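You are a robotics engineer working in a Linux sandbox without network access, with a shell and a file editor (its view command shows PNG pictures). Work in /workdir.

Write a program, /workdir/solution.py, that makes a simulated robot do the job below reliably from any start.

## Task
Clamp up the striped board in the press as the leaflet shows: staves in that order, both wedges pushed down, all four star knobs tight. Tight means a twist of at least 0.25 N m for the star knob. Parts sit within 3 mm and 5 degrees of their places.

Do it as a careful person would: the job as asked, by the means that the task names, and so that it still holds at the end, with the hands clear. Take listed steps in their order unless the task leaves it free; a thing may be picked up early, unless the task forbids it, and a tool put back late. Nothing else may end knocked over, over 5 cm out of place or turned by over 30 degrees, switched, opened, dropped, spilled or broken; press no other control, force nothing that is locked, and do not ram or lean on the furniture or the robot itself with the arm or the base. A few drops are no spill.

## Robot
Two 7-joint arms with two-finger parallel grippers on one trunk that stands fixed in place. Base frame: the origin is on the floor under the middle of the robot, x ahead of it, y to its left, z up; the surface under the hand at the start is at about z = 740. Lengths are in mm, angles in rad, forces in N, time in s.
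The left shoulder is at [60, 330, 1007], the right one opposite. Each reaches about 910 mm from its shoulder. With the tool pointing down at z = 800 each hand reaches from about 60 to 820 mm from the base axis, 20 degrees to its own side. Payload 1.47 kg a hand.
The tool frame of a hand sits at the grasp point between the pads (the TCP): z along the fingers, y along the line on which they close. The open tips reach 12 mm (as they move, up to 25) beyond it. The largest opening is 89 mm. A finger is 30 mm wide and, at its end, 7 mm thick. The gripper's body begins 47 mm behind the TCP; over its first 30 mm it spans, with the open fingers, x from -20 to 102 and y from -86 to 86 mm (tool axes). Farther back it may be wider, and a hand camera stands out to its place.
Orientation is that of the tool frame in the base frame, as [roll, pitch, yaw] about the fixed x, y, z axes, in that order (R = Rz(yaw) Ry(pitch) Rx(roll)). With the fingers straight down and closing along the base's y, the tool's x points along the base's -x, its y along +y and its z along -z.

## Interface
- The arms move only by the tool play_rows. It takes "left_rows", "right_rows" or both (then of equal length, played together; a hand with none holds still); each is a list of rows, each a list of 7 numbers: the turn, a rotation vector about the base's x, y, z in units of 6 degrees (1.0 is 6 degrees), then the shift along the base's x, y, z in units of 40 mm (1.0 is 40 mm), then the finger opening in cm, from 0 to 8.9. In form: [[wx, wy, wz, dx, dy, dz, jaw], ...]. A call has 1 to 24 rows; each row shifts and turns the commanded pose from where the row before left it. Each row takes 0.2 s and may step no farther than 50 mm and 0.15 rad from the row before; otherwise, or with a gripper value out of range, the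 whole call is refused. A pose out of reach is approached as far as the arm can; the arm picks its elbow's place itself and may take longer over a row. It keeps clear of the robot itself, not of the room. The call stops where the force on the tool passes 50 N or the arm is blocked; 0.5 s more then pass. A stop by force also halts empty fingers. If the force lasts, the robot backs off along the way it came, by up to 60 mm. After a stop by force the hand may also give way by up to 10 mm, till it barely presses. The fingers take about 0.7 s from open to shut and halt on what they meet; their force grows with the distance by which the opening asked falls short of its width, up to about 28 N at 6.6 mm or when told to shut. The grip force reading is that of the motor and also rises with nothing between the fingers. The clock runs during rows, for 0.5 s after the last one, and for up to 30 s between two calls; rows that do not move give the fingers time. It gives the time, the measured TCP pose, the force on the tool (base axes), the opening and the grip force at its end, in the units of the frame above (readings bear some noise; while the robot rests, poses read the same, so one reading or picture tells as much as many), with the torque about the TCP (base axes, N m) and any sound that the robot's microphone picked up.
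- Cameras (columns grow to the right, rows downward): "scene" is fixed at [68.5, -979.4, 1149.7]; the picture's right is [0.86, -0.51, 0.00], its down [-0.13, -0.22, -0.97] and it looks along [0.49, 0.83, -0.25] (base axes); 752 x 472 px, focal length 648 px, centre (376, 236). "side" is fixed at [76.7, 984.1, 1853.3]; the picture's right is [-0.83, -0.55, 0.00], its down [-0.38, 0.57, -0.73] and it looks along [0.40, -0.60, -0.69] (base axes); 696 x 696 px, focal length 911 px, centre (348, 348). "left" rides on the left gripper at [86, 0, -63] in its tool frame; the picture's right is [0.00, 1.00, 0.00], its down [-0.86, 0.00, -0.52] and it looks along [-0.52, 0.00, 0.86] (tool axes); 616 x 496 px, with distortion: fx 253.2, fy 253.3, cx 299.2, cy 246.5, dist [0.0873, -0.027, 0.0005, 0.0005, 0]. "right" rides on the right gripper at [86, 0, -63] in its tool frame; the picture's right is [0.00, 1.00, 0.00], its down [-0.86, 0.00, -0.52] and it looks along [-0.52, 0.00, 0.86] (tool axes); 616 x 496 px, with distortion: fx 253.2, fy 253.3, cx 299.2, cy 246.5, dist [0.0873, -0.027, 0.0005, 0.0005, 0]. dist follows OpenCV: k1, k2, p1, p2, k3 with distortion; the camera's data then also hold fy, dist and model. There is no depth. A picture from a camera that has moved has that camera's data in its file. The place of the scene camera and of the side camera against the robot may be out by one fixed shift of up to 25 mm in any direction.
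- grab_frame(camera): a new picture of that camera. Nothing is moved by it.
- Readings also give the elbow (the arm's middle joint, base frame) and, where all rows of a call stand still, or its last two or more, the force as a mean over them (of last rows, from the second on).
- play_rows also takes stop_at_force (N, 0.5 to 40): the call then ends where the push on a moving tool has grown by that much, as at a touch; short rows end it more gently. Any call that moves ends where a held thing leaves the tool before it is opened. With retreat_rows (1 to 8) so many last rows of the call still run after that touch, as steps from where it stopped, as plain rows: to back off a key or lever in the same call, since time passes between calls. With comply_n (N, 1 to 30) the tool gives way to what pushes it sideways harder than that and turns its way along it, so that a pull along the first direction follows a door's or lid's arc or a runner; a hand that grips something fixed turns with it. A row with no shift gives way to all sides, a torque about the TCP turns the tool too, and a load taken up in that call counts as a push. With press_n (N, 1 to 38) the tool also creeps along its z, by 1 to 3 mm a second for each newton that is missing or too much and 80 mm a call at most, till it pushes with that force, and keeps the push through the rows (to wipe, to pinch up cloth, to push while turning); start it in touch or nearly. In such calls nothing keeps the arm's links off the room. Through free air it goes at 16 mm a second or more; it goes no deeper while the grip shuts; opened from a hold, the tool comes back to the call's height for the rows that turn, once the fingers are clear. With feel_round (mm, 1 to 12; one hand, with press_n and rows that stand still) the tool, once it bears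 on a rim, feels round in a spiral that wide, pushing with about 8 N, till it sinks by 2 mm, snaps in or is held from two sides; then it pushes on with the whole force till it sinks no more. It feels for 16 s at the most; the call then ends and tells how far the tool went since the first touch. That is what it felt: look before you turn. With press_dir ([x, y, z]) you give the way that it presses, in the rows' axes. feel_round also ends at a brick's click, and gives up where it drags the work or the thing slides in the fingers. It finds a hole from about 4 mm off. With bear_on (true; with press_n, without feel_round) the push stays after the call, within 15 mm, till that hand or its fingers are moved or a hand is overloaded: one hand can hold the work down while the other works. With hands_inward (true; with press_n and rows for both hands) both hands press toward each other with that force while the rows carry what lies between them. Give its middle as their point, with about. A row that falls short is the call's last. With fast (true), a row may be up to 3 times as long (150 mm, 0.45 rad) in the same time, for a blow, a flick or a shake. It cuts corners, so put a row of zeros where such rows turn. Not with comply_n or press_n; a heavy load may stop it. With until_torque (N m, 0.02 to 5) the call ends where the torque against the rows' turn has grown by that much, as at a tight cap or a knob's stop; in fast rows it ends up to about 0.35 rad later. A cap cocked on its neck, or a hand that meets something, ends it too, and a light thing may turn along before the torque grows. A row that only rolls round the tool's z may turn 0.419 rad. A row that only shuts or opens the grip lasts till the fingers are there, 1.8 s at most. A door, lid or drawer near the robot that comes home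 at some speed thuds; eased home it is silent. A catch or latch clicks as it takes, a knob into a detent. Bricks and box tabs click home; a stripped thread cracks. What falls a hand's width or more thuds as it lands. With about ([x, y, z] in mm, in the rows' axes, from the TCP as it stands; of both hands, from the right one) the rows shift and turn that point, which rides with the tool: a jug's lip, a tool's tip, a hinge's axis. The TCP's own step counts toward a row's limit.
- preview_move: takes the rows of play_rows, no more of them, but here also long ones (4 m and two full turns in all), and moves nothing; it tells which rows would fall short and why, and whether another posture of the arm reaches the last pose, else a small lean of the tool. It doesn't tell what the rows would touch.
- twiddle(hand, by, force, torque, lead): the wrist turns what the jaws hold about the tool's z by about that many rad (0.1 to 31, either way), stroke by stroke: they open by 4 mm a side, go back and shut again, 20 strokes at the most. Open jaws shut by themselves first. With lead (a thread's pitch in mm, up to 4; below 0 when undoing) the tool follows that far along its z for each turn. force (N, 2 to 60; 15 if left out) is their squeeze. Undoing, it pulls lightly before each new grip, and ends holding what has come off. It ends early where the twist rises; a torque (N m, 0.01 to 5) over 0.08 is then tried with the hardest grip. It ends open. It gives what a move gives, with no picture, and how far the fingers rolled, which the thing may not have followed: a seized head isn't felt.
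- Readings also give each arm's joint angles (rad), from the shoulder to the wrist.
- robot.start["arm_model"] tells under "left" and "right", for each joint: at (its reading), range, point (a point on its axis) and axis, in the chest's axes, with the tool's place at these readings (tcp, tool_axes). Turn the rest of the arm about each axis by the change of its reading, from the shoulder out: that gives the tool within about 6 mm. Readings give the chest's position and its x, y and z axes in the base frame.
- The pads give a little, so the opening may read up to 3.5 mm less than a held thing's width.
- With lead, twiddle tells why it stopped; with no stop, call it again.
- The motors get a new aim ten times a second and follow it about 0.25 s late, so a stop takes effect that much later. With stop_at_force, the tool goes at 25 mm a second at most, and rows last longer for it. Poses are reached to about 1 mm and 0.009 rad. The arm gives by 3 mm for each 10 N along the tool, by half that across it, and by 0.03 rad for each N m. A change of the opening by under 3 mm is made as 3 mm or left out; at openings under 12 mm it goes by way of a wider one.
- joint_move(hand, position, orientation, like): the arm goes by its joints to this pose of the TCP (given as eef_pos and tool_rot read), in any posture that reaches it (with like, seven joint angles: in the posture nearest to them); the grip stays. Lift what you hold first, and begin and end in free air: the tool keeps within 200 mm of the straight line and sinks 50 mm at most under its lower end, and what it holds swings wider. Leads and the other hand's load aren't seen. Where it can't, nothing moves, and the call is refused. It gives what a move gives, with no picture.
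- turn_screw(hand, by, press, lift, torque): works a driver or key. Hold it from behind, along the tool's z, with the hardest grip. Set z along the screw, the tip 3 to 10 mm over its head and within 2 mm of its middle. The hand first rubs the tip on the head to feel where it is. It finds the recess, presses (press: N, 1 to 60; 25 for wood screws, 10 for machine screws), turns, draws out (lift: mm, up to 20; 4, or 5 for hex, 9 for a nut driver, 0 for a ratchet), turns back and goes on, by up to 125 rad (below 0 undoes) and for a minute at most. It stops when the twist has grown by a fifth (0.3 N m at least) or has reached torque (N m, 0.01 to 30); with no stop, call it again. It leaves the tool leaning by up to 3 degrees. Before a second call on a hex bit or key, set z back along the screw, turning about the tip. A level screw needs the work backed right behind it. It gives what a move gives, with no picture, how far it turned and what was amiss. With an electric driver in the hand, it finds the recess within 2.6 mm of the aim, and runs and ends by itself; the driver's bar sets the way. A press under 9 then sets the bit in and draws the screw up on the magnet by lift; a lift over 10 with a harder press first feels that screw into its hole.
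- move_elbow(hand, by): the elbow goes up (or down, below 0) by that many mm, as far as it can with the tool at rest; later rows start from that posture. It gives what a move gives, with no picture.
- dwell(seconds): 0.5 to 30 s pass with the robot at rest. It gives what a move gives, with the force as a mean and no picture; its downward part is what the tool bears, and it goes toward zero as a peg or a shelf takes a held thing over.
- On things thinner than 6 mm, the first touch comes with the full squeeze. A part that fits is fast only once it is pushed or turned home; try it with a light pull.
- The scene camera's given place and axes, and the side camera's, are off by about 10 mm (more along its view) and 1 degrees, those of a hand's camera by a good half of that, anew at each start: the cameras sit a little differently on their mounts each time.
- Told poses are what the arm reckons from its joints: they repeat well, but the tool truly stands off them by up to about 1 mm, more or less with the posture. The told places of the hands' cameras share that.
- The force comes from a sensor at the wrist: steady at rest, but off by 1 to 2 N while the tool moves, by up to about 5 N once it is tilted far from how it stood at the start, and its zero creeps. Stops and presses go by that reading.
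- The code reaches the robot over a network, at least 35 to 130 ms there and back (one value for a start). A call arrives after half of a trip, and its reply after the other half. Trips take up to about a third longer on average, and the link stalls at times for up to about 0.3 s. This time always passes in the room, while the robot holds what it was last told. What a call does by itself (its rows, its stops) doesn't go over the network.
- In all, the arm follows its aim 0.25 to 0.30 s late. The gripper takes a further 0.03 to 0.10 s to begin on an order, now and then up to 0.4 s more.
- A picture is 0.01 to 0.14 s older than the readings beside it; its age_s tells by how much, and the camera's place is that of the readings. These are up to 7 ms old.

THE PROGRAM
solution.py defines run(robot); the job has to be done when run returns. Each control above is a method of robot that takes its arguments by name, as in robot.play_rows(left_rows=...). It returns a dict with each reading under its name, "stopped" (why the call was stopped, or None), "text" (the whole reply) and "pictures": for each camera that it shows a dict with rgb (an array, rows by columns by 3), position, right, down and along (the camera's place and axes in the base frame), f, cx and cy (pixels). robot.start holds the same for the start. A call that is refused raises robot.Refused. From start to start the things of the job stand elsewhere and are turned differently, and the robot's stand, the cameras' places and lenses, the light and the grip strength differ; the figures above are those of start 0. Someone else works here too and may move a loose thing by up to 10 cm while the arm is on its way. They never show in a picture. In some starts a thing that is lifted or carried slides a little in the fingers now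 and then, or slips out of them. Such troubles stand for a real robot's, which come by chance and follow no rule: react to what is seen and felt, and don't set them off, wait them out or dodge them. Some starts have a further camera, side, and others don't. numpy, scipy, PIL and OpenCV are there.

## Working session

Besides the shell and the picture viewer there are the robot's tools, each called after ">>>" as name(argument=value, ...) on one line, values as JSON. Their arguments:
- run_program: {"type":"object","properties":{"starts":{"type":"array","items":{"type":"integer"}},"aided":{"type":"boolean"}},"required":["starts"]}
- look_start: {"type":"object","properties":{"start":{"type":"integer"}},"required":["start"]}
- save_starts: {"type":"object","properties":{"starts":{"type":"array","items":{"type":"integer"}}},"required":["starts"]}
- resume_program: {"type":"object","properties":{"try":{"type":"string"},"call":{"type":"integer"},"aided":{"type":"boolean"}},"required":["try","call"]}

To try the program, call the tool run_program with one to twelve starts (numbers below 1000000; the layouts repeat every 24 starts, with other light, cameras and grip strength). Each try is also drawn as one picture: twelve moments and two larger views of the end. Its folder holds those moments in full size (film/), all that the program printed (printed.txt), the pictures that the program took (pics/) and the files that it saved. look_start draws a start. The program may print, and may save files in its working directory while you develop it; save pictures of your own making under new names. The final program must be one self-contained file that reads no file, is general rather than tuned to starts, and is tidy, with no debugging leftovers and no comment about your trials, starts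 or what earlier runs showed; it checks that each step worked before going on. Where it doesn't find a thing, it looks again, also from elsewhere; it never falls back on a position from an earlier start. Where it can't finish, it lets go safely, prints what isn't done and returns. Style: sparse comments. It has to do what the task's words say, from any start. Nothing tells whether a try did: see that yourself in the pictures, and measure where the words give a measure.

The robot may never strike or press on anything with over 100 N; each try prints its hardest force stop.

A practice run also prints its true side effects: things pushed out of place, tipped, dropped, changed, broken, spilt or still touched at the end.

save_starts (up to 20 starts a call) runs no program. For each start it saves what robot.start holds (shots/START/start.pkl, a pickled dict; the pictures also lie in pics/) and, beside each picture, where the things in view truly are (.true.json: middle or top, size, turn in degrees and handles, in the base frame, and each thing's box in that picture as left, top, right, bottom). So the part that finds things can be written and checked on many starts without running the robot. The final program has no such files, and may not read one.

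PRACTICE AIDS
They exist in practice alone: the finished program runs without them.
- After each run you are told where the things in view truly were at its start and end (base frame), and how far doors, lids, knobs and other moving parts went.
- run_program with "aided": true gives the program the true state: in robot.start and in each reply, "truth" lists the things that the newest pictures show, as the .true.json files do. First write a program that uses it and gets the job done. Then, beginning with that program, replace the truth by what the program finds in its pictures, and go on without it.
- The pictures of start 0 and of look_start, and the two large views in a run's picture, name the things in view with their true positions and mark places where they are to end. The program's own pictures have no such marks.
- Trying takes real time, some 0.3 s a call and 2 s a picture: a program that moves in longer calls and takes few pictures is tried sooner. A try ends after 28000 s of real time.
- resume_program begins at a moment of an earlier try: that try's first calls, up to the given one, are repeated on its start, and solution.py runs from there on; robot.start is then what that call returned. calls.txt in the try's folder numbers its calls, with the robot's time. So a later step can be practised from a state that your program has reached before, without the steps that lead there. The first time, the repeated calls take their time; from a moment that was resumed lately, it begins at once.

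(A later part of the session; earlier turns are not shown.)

```bash
cd /workdir; cat src/d_plan.py
```

```text
from c_arm import *
# ---------------------------------------------------------------- planning

def clearance(poses, shape, things):
    """For each pose of the shape, its least distance from the things and the table, up to 20 mm."""
    boxes = np.asarray(poses)[:, None] @ shape.box_poses
    turns, centres, halves = boxes[..., :3, :3], boxes[..., :3, 3], shape.box_halves
    least = np.minimum((centres[..., 2] - (abs(turns[..., 2, :]) * halves).sum(-1)).min(1) - TABLE, 20)
    for thing in things:
        for box, half in zip(thing.pose @ thing.kind.shape.box_poses, thing.kind.shape.box_halves):
            offset = (centres - box[:3, 3]) @ box[:3, :3]
            extent = (abs(box[:3, :3].T @ turns) @ halves[..., None])[..., 0]
            n, m = np.nonzero((abs(offset) - half - extent).max(-1) < 20)
            if len(n):
                own = np.swapaxes(box[:3, :3].T @ turns[n, m], 1, 2)
                crossed = np.cross(own[:, :, None], np.eye(3)).reshape(-1, 9, 3) + 1e-9
                crossed /= norm(crossed, axis=2, keepdims=True)
                axes = np.concatenate([np.broadcast_to(np.eye(3), own.shape), own, crossed], 1)
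                gaps = (abs(axes @ offset[n, m][..., None]) - abs(axes @ np.swapaxes(own, 1, 2)) @ halves[m][..., None])[..., 0]
                np.minimum.at(least, n, (gaps - abs(axes) @ half).max(1))
    return least


TILTS = rad(np.array([0, 4, 8, 12, 16, 20, 25, 30, 35, 40, 45, 50, 55]))
TURNING_TILTS = (-20, -15, 0, 15, 30, 45, 70)  # degrees
PAD_X, PAD_BACK = (a.ravel() for a in np.meshgrid(np.linspace(-15, 15, 16), np.linspace(0, 40, 21)))


def tool_axes(up, closing, tilt):
    z = np.sin(tilt) * np.cross(up, closing) - np.cos(tilt) * up
    return np.array([np.cross(closing, z), closing, z]).T


def grasp(kind, up, closing, tilt, depth, offset=0.0):
    """A tool pose in the thing's frame, with the pads' lowest corner at a depth under the thing's top."""
    pad_z = finger_reach(grip_width(kind, closing)) - PAD_BACK
    low, forward = pad_z * np.cos(tilt) - PAD_X * np.sin(tilt), pad_z * np.sin(tilt) + PAD_X * np.cos(tilt)
    under = low - low.max() + depth
    middle = forward[(under >= 0) & (under <= 12)].mean()
    origin = up * (abs(up) @ kind.half - depth + low.max()) + np.cross(up, closing) * (offset - middle)
    return frame(tool_axes(up, closing, tilt), origin)


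def grip_width(kind, closing):
    return 38.0 if kind is KNOB else 2 * abs(closing) @ kind.half


def square_grasps(kind, pose):
    """Grasps of an upright thing: (tool poses in its frame, widths, costs)."""
    up, long = np.eye(3)[2] * np.sign(pose[2, 2]), kind.long
    closings = circle(0, 0, 0, 1, 36) if kind is KNOB else circle(0, 0, 0, 1, 4)[1::2]
    depths = {8: 2, 13: 0.6, 18: 0} if long else {12: 3, 18: 0} if kind is KNOB else {22: 0}
    poses, widths, costs = [], [], []
    for closing in closings:
        for tilt in TILTS:
            for depth, depth_cost in depths.items():
                for offset in (-70, -50, -25, 0, 8, 16, 24, 40, 60) if long else (0,):
                    G = grasp(kind, up, closing, tilt, depth + 4 * np.sin(tilt) * long * (depth < 18), offset)
                    cost = 7 * tilt + 8 * ramp(tilt, 0.55, 0.85) * (kind is KNOB) + depth_cost + 0.05 * abs(offset)
                    if long:
                        end = apply(inv(G @ CAMERA), np.cross(up, closing) * kind.half[0] + up * 11)
                        cost += 5 * ramp(-end[1] / max(end[2], 1), 0.72, 0.9)
                    poses.append(G), widths.append(grip_width(kind, closing)), costs.append(cost)
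    return np.array(poses), np.array(widths), np.array(costs)


def turning_grasps(kind, pose):
    """Grasps of a toppled thing, with the tilts that a quarter turn in the fingers calls for."""
    (x, y, z), up = np.eye(3), levelled(pose)[2, :3].round()
    if kind is KNOB:
        return star_grasps(pose[2, :3])
    if kind.long:
        sides = product((z, -z), (y, -y)) if up[0] else [(up, z), (up, -z)]
        choices = product(sides, (-20, -15, 0), (13, 17), (-30, 0, 30))
    else:
        choices = product(product([up], [x, -x] if up[1] else [y, -y]), TURNING_TILTS, (14, 19, 24), (-10, -5, 0, 5, 10))
    poses, widths, costs = [], [], []
    for (up, closing), tilt, depth, offset in choices:
        poses.append(grasp(kind, up, closing, rad(tilt), depth, offset)), widths.append(grip_width(kind, closing))
        costs.append(abs(tilt + 20) / 40 + abs(offset) / kind.half[0] * 3 - depth / 8)
    return np.array(poses), np.array(widths), np.array(costs)


def star_grasps(up):
    """Grasps of a toppled knob that have the upper part of its star well between the pads."""
    if up[2] < -0.95:
        up, closings = np.array((0, 0, -1.0)), circle(0, 0, 0, 1, 12)
    else:
        closings = np.outer((1, -1), (up[1], -up[0], 0)) / norm(up[:2])
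    star, width = np.array((0, 0, 5 + 4 * up[2])), grip_width(KNOB, closings[0])
    poses, costs = [], []
    for closing, tilt, aside, depth in product(closings, TURNING_TILTS, (-8, -4, 0, 4, 8), (3, 6, 10)):
        R = tool_axes(up, closing, rad(tilt))
        poses.append(frame(R, star - R @ (aside, 0, finger_reach(width) - depth)))
        costs.append(abs(tilt + 20) / 40 + abs(aside) / 6 - depth / 3)
    return np.array(poses), np.full(len(poses), width), np.array(costs)


def rough_grasps(kind, pose):
    """Grasps with level fingers round a thing that lies askew, good only for lifting it to the table."""
    poses, widths, costs = [], [], []
    for yaw in heading(pose[:3, 0]) + rad(np.arange(0, 360, 180 if kind.long else 20)):
        for offset in range(-60, 61, 15) if kind.long else (-6, 0, 6):
            level = flat(*pose[:3, 3], yaw) @ flat(offset, 0, offset * pose[2, 0] * np.cos(yaw - heading(pose[:3, 0])) * kind.long)
            points = apply(inv(flat(*pose[:3, 3], yaw)) @ pose, kind.corners * (not kind.long, 1, 1))
            low, high = points.min(0), points.max(0)
            box = Kind(kind.name, kind.shape, (high - low) / 2)
            for tilt, share in product(rad(np.array((0, 20, 40))), (0.55, 0.8)):
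                G = grasp(box, np.eye(3)[2], np.eye(3)[1], tilt, min(share * (high - low)[2] + 2, 32))
                poses.append(inv(pose) @ level @ frame(p=(low + high) / 2) @ G), widths.append((high - low)[1])
                costs.append(3 * tilt + abs(offset) * (0.04 if kind.long else 0.2) - 6 * share + widths[-1] / 5)
    return np.array(poses), np.array(widths), np.array(costs)


def strain(arm, tools):
    """The cost of working at these tool poses, for being near the arm's limits."""
    cost = 0.12 * np.maximum(arm.stretch(tools) - 615, 0) + 3 * np.maximum(abs(arm.twist(tools)) - 2, 0)
    aside = abs(wrap(heading(tools[..., :3, 2]) - arm.bearing(tools))) * ramp(tools[..., 2, 2], -0.75, -0.4)
    return np.where(arm.reaches(tools), cost + 3 * aside ** 2, np.inf)


def crowding(tools, opening, things):
    room = clearance(tools, hand_shape(opening), things)
    return np.where(room > 1.2, 2 * np.maximum(3.5 - room, 0), np.inf)


class Picks:
    """The ways in which an arm can take hold of a thing, each with the opening to come down with."""

    def __init__(self, arm, thing, others, rough=False):
        self.arm, self.thing, self.others, self.rough = arm, thing, others, rough
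        poses, widths, costs = (rough_grasps if rough else turning_grasps if thing.toppled else square_grasps)(thing.kind, thing.pose)
        costs = costs + strain(arm, thing.pose @ poses)
        ok = np.isfinite(costs)
        poses, widths, costs = poses[ok], widths[ok], costs[ok]
        extra, openings = np.full(len(costs), np.inf), np.zeros(len(costs))
        for width in set(np.ceil(widths / 2) * 2):
            for play, play_cost in ((20, 0), (12, 0.7), (7, 2.5)):
                i = np.flatnonzero((np.ceil(widths / 2) * 2 == width) & (extra > play_cost))
                if len(i):
                    cost = crowding(thing.pose @ poses[i], width + play, others) + play_cost
                    better = cost < extra[i]
                    extra[i[better]], openings[i[better]] = cost[better], width + play
        ok = np.isfinite(extra)
        self.poses, self.widths, self.openings, self.costs = poses[ok], widths[ok], openings[ok], (costs + extra)[ok]

    def plan(self, goals):
        """The cheapest pick that also sets the thing on one of the goals, which are (pose, cost), or None."""
        best = best_put(self.arm, self.thing.kind, self.poses, self.widths, self.costs, goals, self.others)
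        if best:
            cost, i, goal = best
            return Plan(self, cost, i, goals)


def best_put(arm, kind, holds, widths, costs, goals, others):
    """Of the holds (tool poses in the thing's frame) and the goals, the best pair: (cost, hold's index, thing's pose)."""
    if not len(holds):
        return None
    poses = np.array([pose @ twin for pose, _ in goals for twin in kind.twins])
    tools = poses[:, None] @ holds
    total = np.repeat([cost for _, cost in goals], len(kind.twins))[:, None] + costs + strain(arm, tools)
    if kind is KNOB:
        total -= 0.3 * arm.twist(tools)
    order = np.argsort(total, axis=None)[:min(np.isfinite(total).sum(), 2400)]
    best = None
    for start in range(0, len(order), 150):
        g, i = np.unravel_index(order[start:start + 150], total.shape)
        if best and best[0] <= total[g[0], i[0]]:
            break
        cost = total[g, i] + crowding(tools[g, i], widths[i].max() + 3, others)
        k = cost.argmin()
        if cost[k] < (best[0] if best else np.inf):
            best = cost[k], i[k], poses[g[k]]
    return best


class Plan:
    def __init__(self, picks, cost, i, goals):
        self.arm, self.thing, self.rough, self.cost, self.goals, self.final = picks.arm, picks.thing, picks.rough, cost, goals, True
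        self.hold, self.width, self.opening = picks.poses[i], picks.widths[i], picks.openings[i]

    @property
    def tool(self):
        return self.thing.pose @ self.hold


def cheapest(plans):
    return min(filter(None, plans), key=lambda plan: plan.cost, default=None)


def spacing(a, b):
    """Roughly how far the long axes of two things are apart."""
    p, q = (apply(thing.pose, np.linspace(-1, 1, 9)[:, None] * (thing.kind.half[0], 0, 0)) for thing in (a, b))
    return norm(p[:, None] - q, axis=2).min()


def fingertip(point, yaw, tilt):
    """The tool pose that sets the lowest part of the shut fingers on a point."""
    tip, c, s = finger_reach(0), np.cos(tilt), np.sin(tilt)
    return flat(*point, yaw) @ tool_pose((15 * c - tip * s) * (tilt > 0), 0, tip * c + 15 * s, 0, tilt)


def slides(thing, others, table):
    """For each direction, the shifts in steps of 10 mm by which a thing can slide freely over the table."""
    shifts = apply(flat(0, 0, 0, heading(thing.pose[:3, 0])), circle(0, 0, 0, 1, 16))[:, None] * np.arange(0, 200, 10)[:, None]
    room = clearance([raised(frame(p=shift) @ thing.pose, 4) for shift in shifts.reshape(-1, 3)], thing.kind.shape, others).reshape(16, -1)
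    inland = on_grid(cv2.distanceTransform(table.astype(np.uint8), cv2.DIST_L2, 5), thing.at + shifts, 0) * CELL
    free = (room > min(room[0, 0] - 0.5, 3)) & (inland >= min(inland[0, 0], 80))
    return [line[np.cumprod(ok) > 0] for line, ok in zip(shifts, free) if ok[1]]


def prospect(arms, thing, others, table=None):
    """The cost of picking a thing up where it lies or, given the table, after sliding it once more."""
    def away(shift):
        return min(norm((thing.at + shift - arm.shoulder)[:2]) for arm in arms)

    costs = np.concatenate([Picks(arm, thing, others).costs for arm in arms])
    if len(costs):
        return costs.min()
    if table is None:
        return 10 + away(0) / 25
    shift = min((line[:15][-1] for line in slides(thing, others, table)), key=away, default=np.zeros(3))
    return 9 + prospect(arms, Thing(thing.kind, frame(p=shift) @ thing.pose), others)


def drags(arms, thing, others, table):
    """Ways to drag a thing with the fingertips on its top or behind it: (cost, arm, thing, tool pose, opening, shift)."""
    kind, axis, on_top, ways = thing.kind, thing.pose[:3, 0], [], []
    top = thing.at + (0, 0, (kind.corners * (not kind.long, 1, 1) @ thing.pose[2, :3]).max())
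    for arm in arms:
        choices = list(product((0, -45, 45, -90, 90) if kind.long else (0,), rad(np.arange(-90, 91, 30)), TILTS[::2]))
        tools = np.array([fingertip(top + offset * axis, arm.bearing(thing.pose) + yaw, tilt) for offset, yaw, tilt in choices])
        offsets, _, tilts = abs(np.array(choices)).T
        costs = 3 * tilts + offsets / 60 + strain(arm, tools) + crowding(tools, 0, others)
        best = np.argsort(costs)[:min(np.isfinite(costs).sum(), 40)]
        on_top += [(arm, tools[best], offsets[best], costs[best])] * (len(best) > 0)
    for line in slides(thing, others, table):
        ahead = line[1] / norm(line[1])
        across, width = norm(np.cross(ahead, axis)), abs(ahead @ thing.pose[:3, :3]) @ kind.half
        tippy = kind.long and kind.half[1] < 12
        starts = [(arm, tools, 0, costs + (offsets / 25 + 8 * tippy) * across) for arm, tools, offsets, costs in on_top]
        if kind.long and across > 0.99:
            depth, tilts = min(top[2] - TABLE - 6, 16), TILTS[2:]
            tools = np.array([fingertip(top - ahead * (width + 5 + depth * np.tan(t)) - (0, 0, depth), heading(-ahead), t) for t in tilts])
            starts += [(arm, tools, 40, 3 * tilts - 2 + strain(arm, tools) + crowding(tools, 40, others)) for arm in arms]
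        for shift in (line[n] for n in (3, 5, 9, 14, 19) if n < len(line) and starts):
            moves, options = [frame(p=shift * share) for share in (0.33, 0.67, 1)], []
            for arm, tools, opening, costs in starts:
                costs = costs + np.max([strain(arm, move @ tools) + crowding(move @ tools, opening, others) for move in moves], 0)
                options.append((costs.min(), arm, tools[costs.argmin()], opening))
            cost, arm, tool, opening = min(options, key=lambda option: option[0])
            if np.isfinite(cost):
                cost += prospect(arms, Thing(kind, moves[-1] @ thing.pose), others, table) + norm(shift) / 50
                ways.append((cost, arm, thing, tool, opening, shift))
    return ways
```

```bash
cd /workdir; cat dev/main_dev.py; cat lg.sh sm.sh; ls runs | tail -30; cat dev/res336.py | head -40
```

```text
import sys; sys.path[:0]=['/workdir/src','/workdir/dev']
from harness import *
import e_job as M
RESUME=None; LAST=99; SKIP=(); DROP=0; SEED=0; H.J=False
def run(robot):
    global N; N=int(os.getcwd().split('start')[-1])
    job=H.job=M.Job(start(robot,M)); k0=restore(job,RESUME) if RESUME else 0
    rng=np.random.default_rng(int(abs(robot.start['left_eef_pos'][0]*10+robot.start['right_eef_pos'][1]*100))+SEED)
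    for k,(name,step) in enumerate(job.steps()):
        drop,where=rng.random(),min(rng.random()*1.3,1)
        if k<k0 or k>LAST or any(s in name for s in SKIP): continue
        if k: save(job,k)
        H.limit=H.n+450; H.drop=where if (drop<DROP if not callable(DROP) else DROP(k,name)) else None
        for attempt in range(12):
            note('STEP',k,name)
            try: step(); break
            except (M.Trouble,robot.Refused) as e:
                note('TROUBLE',str(e)); print(k,str(e)[:50],end='; ')
            except Exception: note('EXC',traceback.format_exc()); print('failed in',k,name); return
        else: return
    note('DONE'); print('done')
#!/bin/bash
# usage: lg.sh run from to
awk -v a=$2 -v b=$3 '$1+0>=a && $1+0<=b' /workdir/runs/$1/log.txt | grep -v -e ' grab ' -e ' view ' | sed -e "s/stopped in row \([0-9]*\) ([a-z]* hand): the/STOP\1/" -e "s/force on the tool changed by as much as was asked/force/" -e "s/; the commanded pose is now the measured one//" -e "s/stop_at_force/saf/" -e 's/  */ /g' | cut -c1-190
#!/bin/bash
# usage: sm.sh runprefix width lines : events of each run
for d in /workdir/runs/$1*; do echo "== $(basename $d) $(tail -1 $d/log.txt | cut -c1-40)"; grep -e TROUBLE -e ' EXC' -e Error -e ' located' -e ' drag ' $d/log.txt | grep -v 'slipped out' | sed 's/  */ /g' | cut -c1-${2:-130} | head -${3:-12}; done
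035_start343
035_start344
035_start345
035_start346
035_start347
036_start336
037_start336
038_start336
039_start336
040_start336
041_start360
041_start362
041_start364
041_start367
041_start369
041_start371
041_start373
041_start375
041_start378
041_start380
042_start361
042_start363
042_start365
042_start366
042_start368
042_start370
042_start372
042_start374
042_start378
042_start379
import sys; sys.path[:0]=['/workdir/src','/workdir/dev']
from replay import *
H.J=True; H.f=None
def run(robot):
    old=surveyed('035_start336'); finished_world(old,[(0,0),(1,0)])
    p=start(robot,M); p.start={**Fake.start,**robot.start}
    job=H.job=M.Job(p); job.things,job.press,job.table,job.packed=old.things,old.press,old.table,146.
    for a,b in zip(job.arms,old.arms): a.eye,a.bias=b.eye,b.bias; a.sync()
    job.active=job.right; job.lost=[Thing(KNOB,flat(400,-150,760))]; H.n=1011
    save(job,20)
    for attempt in range(4):
        try: job.start_knob((STUD_X[1],BAR_Y[1])); break
        except (M.Trouble,robot.Refused) as e: note('TROUBLE',str(e)); print(e)
```

```bash
cd /workdir; grep -n "TROUBLE" runs/042_start366/log.txt | head -8; grep -n "TROUBLE" runs/042_start368/log.txt | head -8; grep -n "TROUBLE" runs/042_start379/log.txt | head -40; cat dev/harness.py
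```

```text
287: 166  269.9 TROUBLE the padauk slipped out
438: 261  429.3 TROUBLE the walnut slipped out
514: 306  499.9 TROUBLE the hand fell short
523: 311  504.6 TROUBLE the hand fell short
532: 316  509.4 TROUBLE the hand fell short
541: 321  514.1 TROUBLE the hand fell short
550: 326  518.7 TROUBLE the hand fell short
559: 331  523.4 TROUBLE the hand fell short
286: 164  263.5 TROUBLE the padauk slipped out
387: 226  352.9 TROUBLE the walnut slipped out
462: 269  424.7 TROUBLE it found no way there; nothing moved
469: 272  427.7 TROUBLE it found no way there; nothing moved
476: 275  430.5 TROUBLE it found no way there; nothing moved
483: 278  433.2 TROUBLE it found no way there; nothing moved
490: 281  436.1 TROUBLE it found no way there; nothing moved
497: 284  438.9 TROUBLE it found no way there; nothing moved
87:  45   91.8 TROUBLE the walnut slipped out
92:  46   92.2 TROUBLE the hand was stopped: stopped in row 1 (left hand): the held thing left the tool; the commanded pose is now the measured one
238: 136  213.3 TROUBLE the padauk slipped out
441: 263  412.6 TROUBLE the ash slipped out
557: 333  512.3 TROUBLE the wedge slipped out
795: 467  713.6 TROUBLE the bar slipped out
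876: 513  780.5 TROUBLE the knob slipped out
995: 573  855.8 TROUBLE the knob did not go onto its stud
1165: 667  972.6 TROUBLE the knob did not go onto its stud
1299: 738 1062.5 TROUBLE the knob did not go onto its stud
1470: 832 1185.9 TROUBLE the knob did not go onto its stud
1521: 862 1230.3 TROUBLE the fingers met something on their way down
1557: 883 1264.9 TROUBLE the fingers met something on their way down
1592: 903 1299.0 TROUBLE the fingers met something on their way down
1628: 924 1332.7 TROUBLE the fingers met something on their way down
1781:1005 1435.2 TROUBLE the knob did not go onto its stud
1956:1102 1553.8 TROUBLE the knob did not go onto its stud
2008:1133 1599.4 TROUBLE the fingers met something on their way down
import sys,os,glob,pickle,builtins,time,json,traceback,cv2,numpy as np
from scipy.spatial.transform import Rotation
import warnings; warnings.filterwarnings('ignore',message='Gimbal')
np.set_printoptions(precision=1,suppress=True,linewidth=220)
class H: drop=None; job=None; limit=1e9; J=False; f=None; t=0; n=0; truth={}; nview=0; M=None
def fmt(a):
    if isinstance(a,np.ndarray) and a.shape==(4,4):
        if a[2,2]<-0.2 and a[2,3]>700:
            y,s=H.M.yaw_and_swing(a); return '<%.1f %.1f %.1f y%.1f t%.1f>'%(*a[:3,3],np.degrees(y),np.degrees(np.linalg.norm(s)))
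        return '<%.1f %.1f %.1f | %.1f %.1f %.1f>'%(*a[:3,3],*Rotation.from_matrix(a[:3,:3]).as_euler('xyz',degrees=True))
    if isinstance(a,(float,np.floating)): return '%.2f'%a
    return str(a)
def note(tag,*a):
    if H.f is None: return
    if tag=='view':
        v,job=a; im=cv2.resize(v.image.clip(0,255).astype(np.uint8)[...,::-1],None,fx=1.5,fy=1.5,interpolation=cv2.INTER_CUBIC)
        for t in job.things:
            X,uv,_,_=H.M.edge_points(t.kind.shape,v,np.linalg.inv(v.pose)@t.pose,[o for o in job.things if o is not t])
            for p in uv: cv2.circle(im,(int(((p[0]+.5)*1.5-.5)*16),int(((p[1]+.5)*1.5-.5)*16)),12,(255,0,255),-1,cv2.LINE_AA,4)
        cv2.imwrite('v%04d.jpg'%H.n,im); a=('v%04d.jpg'%H.n,)
    print('%4d %6.1f'%(H.n,H.t),tag,*map(fmt,a),file=H.f,flush=True)
builtins.note=note
class Proxy:
    def __init__(s,r): s.r=r; s.start=r.start; s.Refused=r.Refused
    def __getattr__(s,name):
        def call(**kw):
            if H.n>H.limit: raise RuntimeError('step too long')
            key=[k for k in kw if 'rows' in k]
            if H.drop is not None and name=='play_rows' and H.job.held and len(kw[key[0]])>=6 and 'stop_at_force' not in kw:
                rows=kw[key[0]]; k=int(H.drop*len(rows)); H.drop=None
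                k=min(k,22); rows=[r[:6]+[8.9 if i>=k else r[6]] for i,r in enumerate((rows+[[0]*7]*2)[:k+2])]
                note('FORCED DROP',k); s.r.play_rows(**{key[0]:rows}); H.n+=1
                r=dict(call(**{key[0]:[[0]*7]})); r['stopped']='held thing left the tool'; return r
            r=getattr(s.r,name)(**kw); H.n+=1; H.t=r.get('time_s',H.t)
            for t in r.get('truth') or []: pass
            if name=='grab_frame':
                H.truth=r.get('truth') or []; print('%4d %6.1f   . grab'%(H.n,H.t),kw['camera'],file=H.f,flush=True)
                p=r['pictures'][kw['camera']]; pickle.dump(({k:v for k,v in p.items() if k!='rgb'},H.last,H.truth),open('g%04d.pkl'%H.n,'wb')); cv2.imwrite('g%04d.png'%H.n,p['rgb'][...,::-1])
            else:
                H.last={k:v for k,v in r.items() if k not in('pictures','text','truth')}
                h='left' if 'left_rows' in kw or kw.get('hand')=='left' else 'right'; T=np.eye(4); T[:3,:3]=Rotation.from_euler('xyz',r[h+'_tool_rot']).as_matrix(); T[:3,3]=r[h+'_eef_pos']
                extra=[l for l in r['text'].split('\n') if any(w in l for w in('sound','heard','short','microphone'))]
                print('%4d %6.1f   .'%(H.n,H.t),h[0],len(kw.get(h+'_rows',[])),fmt(T),'F',np.array(r[h+'_contact_force']),'T %.2f %.2f %.2f'%tuple(r[h+'_wrist_torque']),'g',r[h+'_finger_gap'],'J'+','.join('%.1f'%q for q in r[h+'_joint angles']) if H.J else '',{k:v for k,v in kw.items() if 'rows' not in k} or '',r['stopped'] or '',*extra,file=H.f,flush=True)
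            return r
        return call
def save(job,k):
    names={t.kind:t.kind.name for t in job.things}
    pickle.dump(dict(things=[(t.kind.name,t.pose,t.loose) for t in job.things],table=job.table,packed=job.packed,knobs={s:job.things.index(t) for s,t in job.knobs.items()},eyes=[vars(a.eye) for a in (job.left,job.right)],aims=[(a.aim,a.opening) for a in (job.left,job.right)],bias=[a.bias for a in (job.left,job.right)],active=job.active and job.active.side,n=H.n,k=k),open('state%02d.pkl'%k,'wb'))
def restore(job,path):
    M=H.M; s=pickle.load(open(path,'rb')); K={k.name:k for k in [*M.STOCK,M.HOLDER,M.PRESS,M.LEAFLET]}
    for n,p,l in s['things']: job.things.append(M.Thing(K[n],p)); job.things[-1].loose=l
    job.press=job.things[0]; job.table=s['table']; job.packed=s['packed']; job.knobs={k:job.things[i] for k,i in s.get('knobs',{}).items()}; H.n=s['n']
    for a,e,(aim,o) in zip(job.arms,s['eyes'],s['aims']): vars(a.eye).update(e); a.aim=aim; a.opening=o
    for a,b in zip(job.arms,s.get('bias',[])): a.bias=b
    job.active={'left':job.left,'right':job.right}.get(s['active']); return s['k']
def start(robot,M):
    H.M=M; H.f=open('log.txt','w'); return Proxy(robot)
```

```bash
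cd /workdir; ./lg.sh 042_start366 283 312 | cut -c1-170; echo ------; ./lg.sh 042_start368 250 272 | cut -c1-170
```

```text
 283 462.4 hold 0.93 <-0.0 1.0 0.1 | 0.0 0.0 -0.0> 0.93 <1.3 0.9 -0.0 | -0.0 0.1 -0.1> 
 283 462.4 local press 0.89 208.84 <-0.7 -0.0 0.0 | 0.0 0.0 0.1>
 284 463.6 . l 1 <435.1 -30.8 885.1 y-0.1 t70.1> F [ 0.6 0. -1.5] T 0.11 -0.11 -0.05 g 22.1 
 285 464.4 . l 1 <435.2 -30.5 878.7 y-0.1 t70.0> F [-0.2 0.1 -1.8] T 0.09 -0.19 -0.07 g 22.1 
 286 465.2 . l 1 <436.6 -30.4 878.6 y-0.1 t70.0> F [ 0.1 0.2 -1.5] T 0.09 -0.15 -0.08 g 22.1 
 287 466.1 . l 1 <436.1 -29.0 878.2 y0.3 t70.0> F [ 0.2 0.4 -1.9] T 0.07 -0.20 -0.10 g 22.1 
 288 466.9 . l 1 <436.0 -29.3 878.0 y0.3 t70.0> F [ 0.2 0.3 -1.5] T 0.08 -0.15 -0.08 g 22.1 
 288 466.9 settle [-0.1 0.5 -0.4] [ 0.4 -0.1 -0. ]
 289 469.9 . l 11 <436.1 -30.4 853.8 y0.3 t70.1> F [-0.1 0.2 -0.6] T 0.09 -0.19 -0.06 g 22.1 {'saf': 3} STOP11 force; the commanded pose now lies on the row's line, as fa
 289 469.9 lower [ 0. -0.6 1.4]
 290 470.9 . l 1 <436.0 -30.2 853.6 y-0.1 t70.0> F [ 0.2 0.4 -1. ] T 0.08 -0.17 -0.09 g 39.9 
 291 472.2 . l 3 <435.6 -29.9 903.6 y-0.2 t70.0> F [ 0.3 0.6 -1.5] T 0.05 -0.23 -0.15 g 39.9 
 291 472.2 plan left walnut False 8.80 <460.0 -30.0 850.0 | -90.0 90.0 0.0> <460.0 -7.4 855.1 y-90.0 t70.0> 38.00 <400.0 -90.0 751.0 | 0.0 0.0 150.0>
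 291 472.2 travel left 1000.00 0 <410.0 610.1 1000.0 y34.4 t0.0>
 292 477.1 . l 21 <408.4 611.2 1001.0 y33.9 t0.3> F [-0.3 0.1 0.2] T 0.01 -0.03 0.02 g 88.8 
 292 477.1 travel left 1000.00 0 <460.0 25.5 929.0 y-90.0 t70.0>
 293 478.5 . l 0 <408.6 611.2 999.7 y33.9 t0.3> F [-0.1 -0.7 0.4] T 0.12 -0.03 0.03 g 88.8 {'hand': 'left', 'by': 300} 
 294 483.9 . l 23 <459.2 26.1 929.2 y-90.0 t70.0> F [ 0.5 1. -1.5] T -0.21 0.01 -0.08 g 88.8 
 295 484.7 . l 1 <459.3 26.3 929.5 y-89.9 t70.0> F [ 0.5 0.9 -1.2] T -0.16 0.01 -0.08 g 88.8 
 296 484.7 update bar 0.93 <356.6 43.6 751.0 | 0.0 0.0 3.5> [-1.2 0.6 0. ]
 296 484.7 update walnut 0.93 <460.1 -30.7 850.0 | -90.1 90.0 0.0> [ 0.1 -0.7 0. ]
 297 486.0 . l 2 <460.5 -6.6 904.4 y-89.8 t70.0> F [ 0.7 0.7 -1.3] T -0.19 0.01 -0.11 g 38.4 
 298 487.1 . l 2 <459.4 -7.4 889.5 y-89.9 t70.0> F [ 0.6 1.1 -1.1] T -0.17 0.00 -0.07 g 38.4 
 298 487.1 settle [-0.2 0.4 0.4] [ 0. -0. 0.1]
 299 489.1 . l 7 <459.7 -7.5 855.2 y-89.9 t70.0> F [ 0.1 0.7 -1.2] T -0.16 -0.01 -0.02 g 38.4 {'saf': 6} 
 300 490.1 . l 1 <459.8 -7.5 855.2 y-89.9 t70.0> F [ 0.4 0.6 -0.9] T -0.12 0.01 -0.07 g 18.1 
 300 490.1 gap 18.10 18.00
 301 491.4 . l 3 <459.5 -7.4 885.1 y-89.9 t69.9> F [ 0.9 1. -1.9] T -0.18 0.04 -0.14 g 18.1 
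 301 491.4 travel left 885.06 0 <404.5 -92.6 833.9 y-30.0 t20.0>
 302 493.6 . l 0 <459.7 -7.8 886.1 y-89.9 t70.0> F [ 0.6 0.8 -2. ] T -0.19 0.01 -0.09 g 18.1 {'hand': 'left', 'by': 300} 
 303 497.3 . l 17 <409.7 -84.3 884.3 y-33.8 t16.5> F [ 0.1 -0.1 -0.2] T -0.01 0.01 0.03 g 18.1 left hand out of reach, approached as far as the arm can: row 15 (row 15: j
 304 498.1 . l 2 <410.1 -83.9 882.0 y-33.3 t16.5> F [ 0.1 -0.2 -0.1] T 0.02 0.00 0.01 g 18.1 left hand out of reach, approached as far as the arm can: row 1 (row 1: joint
 304 498.1 travel left 1000.00 0 <410.0 610.1 1000.0 y34.4 t0.0>
 305 499.1 . l 0 <410.1 -83.8 882.1 y-33.3 t16.5> F [ 0. 0. -0.2] T 0.01 0.00 0.02 g 18.1 {'hand': 'left', 'by': 300} 
 306 499.9 . l 22 <410.9 -83.2 894.1 y-33.3 t16.5> F [-0.1 0. -0.1] T 0.00 -0.02 0.01 g 18.1 left hand out of reach, approached as far as the arm can: row 1 (row 1: joint
 306 499.9 TROUBLE the hand fell short
 306 499.9 STEP 7 lay stave 7 (walnut)
 306 499.9 travel left 894.10 0 <404.5 -92.6 833.9 y-30.0 t20.0>
 307 500.9 . l 0 <410.8 -83.2 894.7 y-33.3 t16.5> F [-0.1 0. -0.2] T 0.01 -0.01 0.01 g 18.1 {'hand': 'left', 'by': 300} 
 308 502.0 . l 4 <410.8 -83.2 894.6 y-33.3 t16.5> F [ 0. -0.5 -0.1] T 0.07 0.00 0.00 g 18.1 left hand out of reach, approached as far as the arm can: row 2 (row 2: joint 
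 309 502.8 . l 2 <411.8 -83.0 891.3 y-32.8 t16.5> F [-0.1 -0.1 -0.2] T 0.03 -0.01 0.02 g 18.1 left hand out of reach, approached as far as the arm can: row 1 (row 1: join
 309 502.8 travel left 1000.00 0 <410.0 610.1 1000.0 y34.4 t0.0>
 310 503.7 . l 0 <411.8 -83.0 891.5 y-32.8 t16.5> F [ 0.1 -0.3 0. ] T 0.05 0.00 0.01 g 18.1 {'hand': 'left', 'by': 300} 
 311 504.6 . l 22 <413.2 -82.1 903.6 y-32.4 t16.5> F [-0.2 -0.2 -0.1] T 0.03 -0.01 0.00 g 18.1 left hand out of reach, approached as far as the arm can: row 1 (row 1: joi
 311 504.6 TROUBLE the hand fell short
 311 504.6 STEP 7 lay stave 7 (walnut)
 311 504.6 travel left 903.60 0 <404.5 -92.6 833.9 y-30.0 t20.0>
 312 505.6 . l 0 <413.3 -82.1 903.5 y-32.4 t16.5> F [-0.1 0.1 -0.5] T -0.01 0.00 0.02 g 18.1 {'hand': 'left', 'by': 300} 
------
 250 394.8 . r 1 <405.8 99.1 855.2 y105.3 t76.7> F [-0.1 0.6 -1.2] T 0.05 0.03 0.04 g 22.0 
 251 395.6 . r 1 <405.2 98.8 849.0 y105.1 t76.7> F [ 0. 0.4 -1.2] T 0.05 0.03 0.06 g 22.0 
 251 395.6 settle [-0.3 -0.1 -0.7] [-0.1 -0.3 -0. ]
 252 398.4 . r 11 <405.4 98.8 827.3 y105.1 t76.7> F [ 0. 0.5 -0.2] T 0.07 0.04 0.05 g 22.0 {'saf': 3} STOP11 force; the commanded pose now lies on the row's line, as far 
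 252 398.4 lower [-0.1 -0.1 3.6]
 253 399.4 . r 1 <405.4 98.8 827.3 y105.2 t76.7> F [ 0. 0.4 -0.6] T 0.06 0.03 0.06 g 40.0 
 254 400.6 . r 3 <404.6 98.7 876.8 y105.1 t76.6> F [ 0. 0.1 -0.6] T 0.06 0.03 0.05 g 40.0 
 254 400.6 plan right walnut False 6.37 <400.0 120.0 850.0 | -165.0 -90.0 0.0> <378.2 114.2 855.1 y15.0 t70.0> 38.00 <370.0 90.0 751.0 | 0.0 0.0 60.0>
 254 400.6 travel right 999.03 0 <346.4 105.6 929.0 y15.0 t70.0>
 255 402.0 . r 0 <405.4 98.9 876.9 y105.2 t76.7> F [-0.1 0.3 -0.8] T 0.09 0.03 0.04 g 40.0 {'hand': 'right', 'by': 300} 
 256 408.9 . r 24 <346.6 106.3 964.0 y14.8 t69.9> F [ 0.3 0.1 -0.2] T -0.03 -0.06 0.01 g 88.8 
 257 410.1 . r 1 <346.8 105.9 929.1 y14.8 t69.9> F [ 0.2 0.3 -0.5] T -0.02 -0.10 0.00 g 88.8 
 258 410.9 . r 1 <346.6 106.6 929.0 y14.8 t69.8> F [ 0.4 -0.1 -0.3] T -0.01 -0.08 0.03 g 88.8 
 259 410.9 update wedge 0.93 <443.1 43.7 765.0 | 0.0 0.0 135.4> [-1. 0.5 0. ]
 259 410.9 update walnut 0.92 <399.3 120.5 850.0 | -164.6 -90.0 0.0> [-0.7 0.5 0. ]
 260 412.1 . r 2 <377.8 114.9 905.1 y15.4 t69.9> F [ 0.3 0.1 -0.5] T -0.01 -0.09 0.01 g 38.0 
 261 413.1 . r 2 <377.9 115.0 889.2 y15.5 t69.9> F [ 0.3 0.1 -0.3] T -0.02 -0.08 0.01 g 38.0 
 262 413.9 . r 1 <376.9 114.5 889.3 y15.6 t69.9> F [ 0.3 0.1 -0.3] T -0.02 -0.07 0.01 g 38.0 
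 262 413.9 settle [-0.4 0. 0.2] [0.3 0. 0.2]
 263 415.9 . r 7 <377.5 114.8 854.3 y15.5 t69.9> F [ 0.2 -0.1 -0.3] T -0.02 -0.08 0.03 g 38.0 {'saf': 6} 
 264 416.9 . r 1 <377.6 114.8 854.3 y15.4 t69.9> F [ 0.3 0. -0.3] T -0.02 -0.08 0.02 g 17.9 
 264 416.9 gap 17.90 18.00
 265 418.1 . r 3 <377.3 114.9 884.5 y15.5 t69.9> F [ 0.4 0.2 -1. ] T -0.02 -0.08 -0.01 g 17.9 
 265 418.1 travel right 885.06 0 <372.1 93.7 833.2 y60.0 t20.1>
 266 419.5 . r 0 <377.2 115.3 884.5 y15.5 t69.9> F [ 0.4 0. -1. ] T -0.01 -0.08 0.03 g 17.9 {'hand': 'right', 'by': 300} 
 267 422.8 . r 16 <372.0 95.2 885.0 y53.4 t11.9> F [ 0.6 -0.2 -0.6] T 0.03 0.06 -0.01 g 17.9 right hand out of reach, approached as far as the arm can: row 13 (row 13: jo
 268 423.6 . r 2 <371.8 93.8 881.7 y53.5 t12.1> F [ 0.4 -0.2 -0.8] T 0.03 0.04 0.00 g 17.9 right hand out of reach, approached as far as the arm can: row 1 (row 1: joint 
 268 423.6 travel right 1000.00 0 <410.0 -610.1 1000.0 y-34.4 t0.0>
 269 424.7 . r 22 <370.5 93.2 892.6 y53.6 t11.7> F [ 0.5 -0.3 -1. ] T 0.03 0.05 -0.01 g 17.9 right hand out of reach, approached as far as the arm can: row 1 (row 1: join
 269 424.7 TROUBLE it found no way there; nothing moved
 269 424.7 STEP 7 lay stave 7 (walnut)
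 269 424.7 travel right 892.60 0 <372.1 93.7 833.2 y60.0 t20.1>
 270 426.0 . r 5 <369.8 92.1 892.0 y54.1 t11.9> F [ 0.4 -0.3 -1.3] T 0.01 0.04 -0.02 g 17.9 right hand out of reach, approached as far as the arm can: row 2 (row 2: joint
 271 426.8 . r 2 <369.5 91.6 888.3 y54.1 t12.0> F [ 0.6 -0.3 -0.9] T 0.03 0.06 -0.01 g 17.9 right hand out of reach, approached as far as the arm can: row 1 (row 1: joint
 271 426.8 travel right 1000.00 0 <410.0 -610.1 1000.0 y-34.4 t0.0>
 272 427.7 . r 22 <369.1 89.7 900.1 y54.0 t11.6> F [ 0.5 -0.3 -0.7] T 0.05 0.04 -0.01 g 17.9 right hand out of reach, approached as far as the arm can: row 1 (row 1: join
 272 427.7 TROUBLE it found no way there; nothing moved
 272 427.7 STEP 7 lay stave 7 (walnut)
 272 427.7 travel right 900.10 0 <372.1 93.7 833.2 y60.0 t20.1>
```

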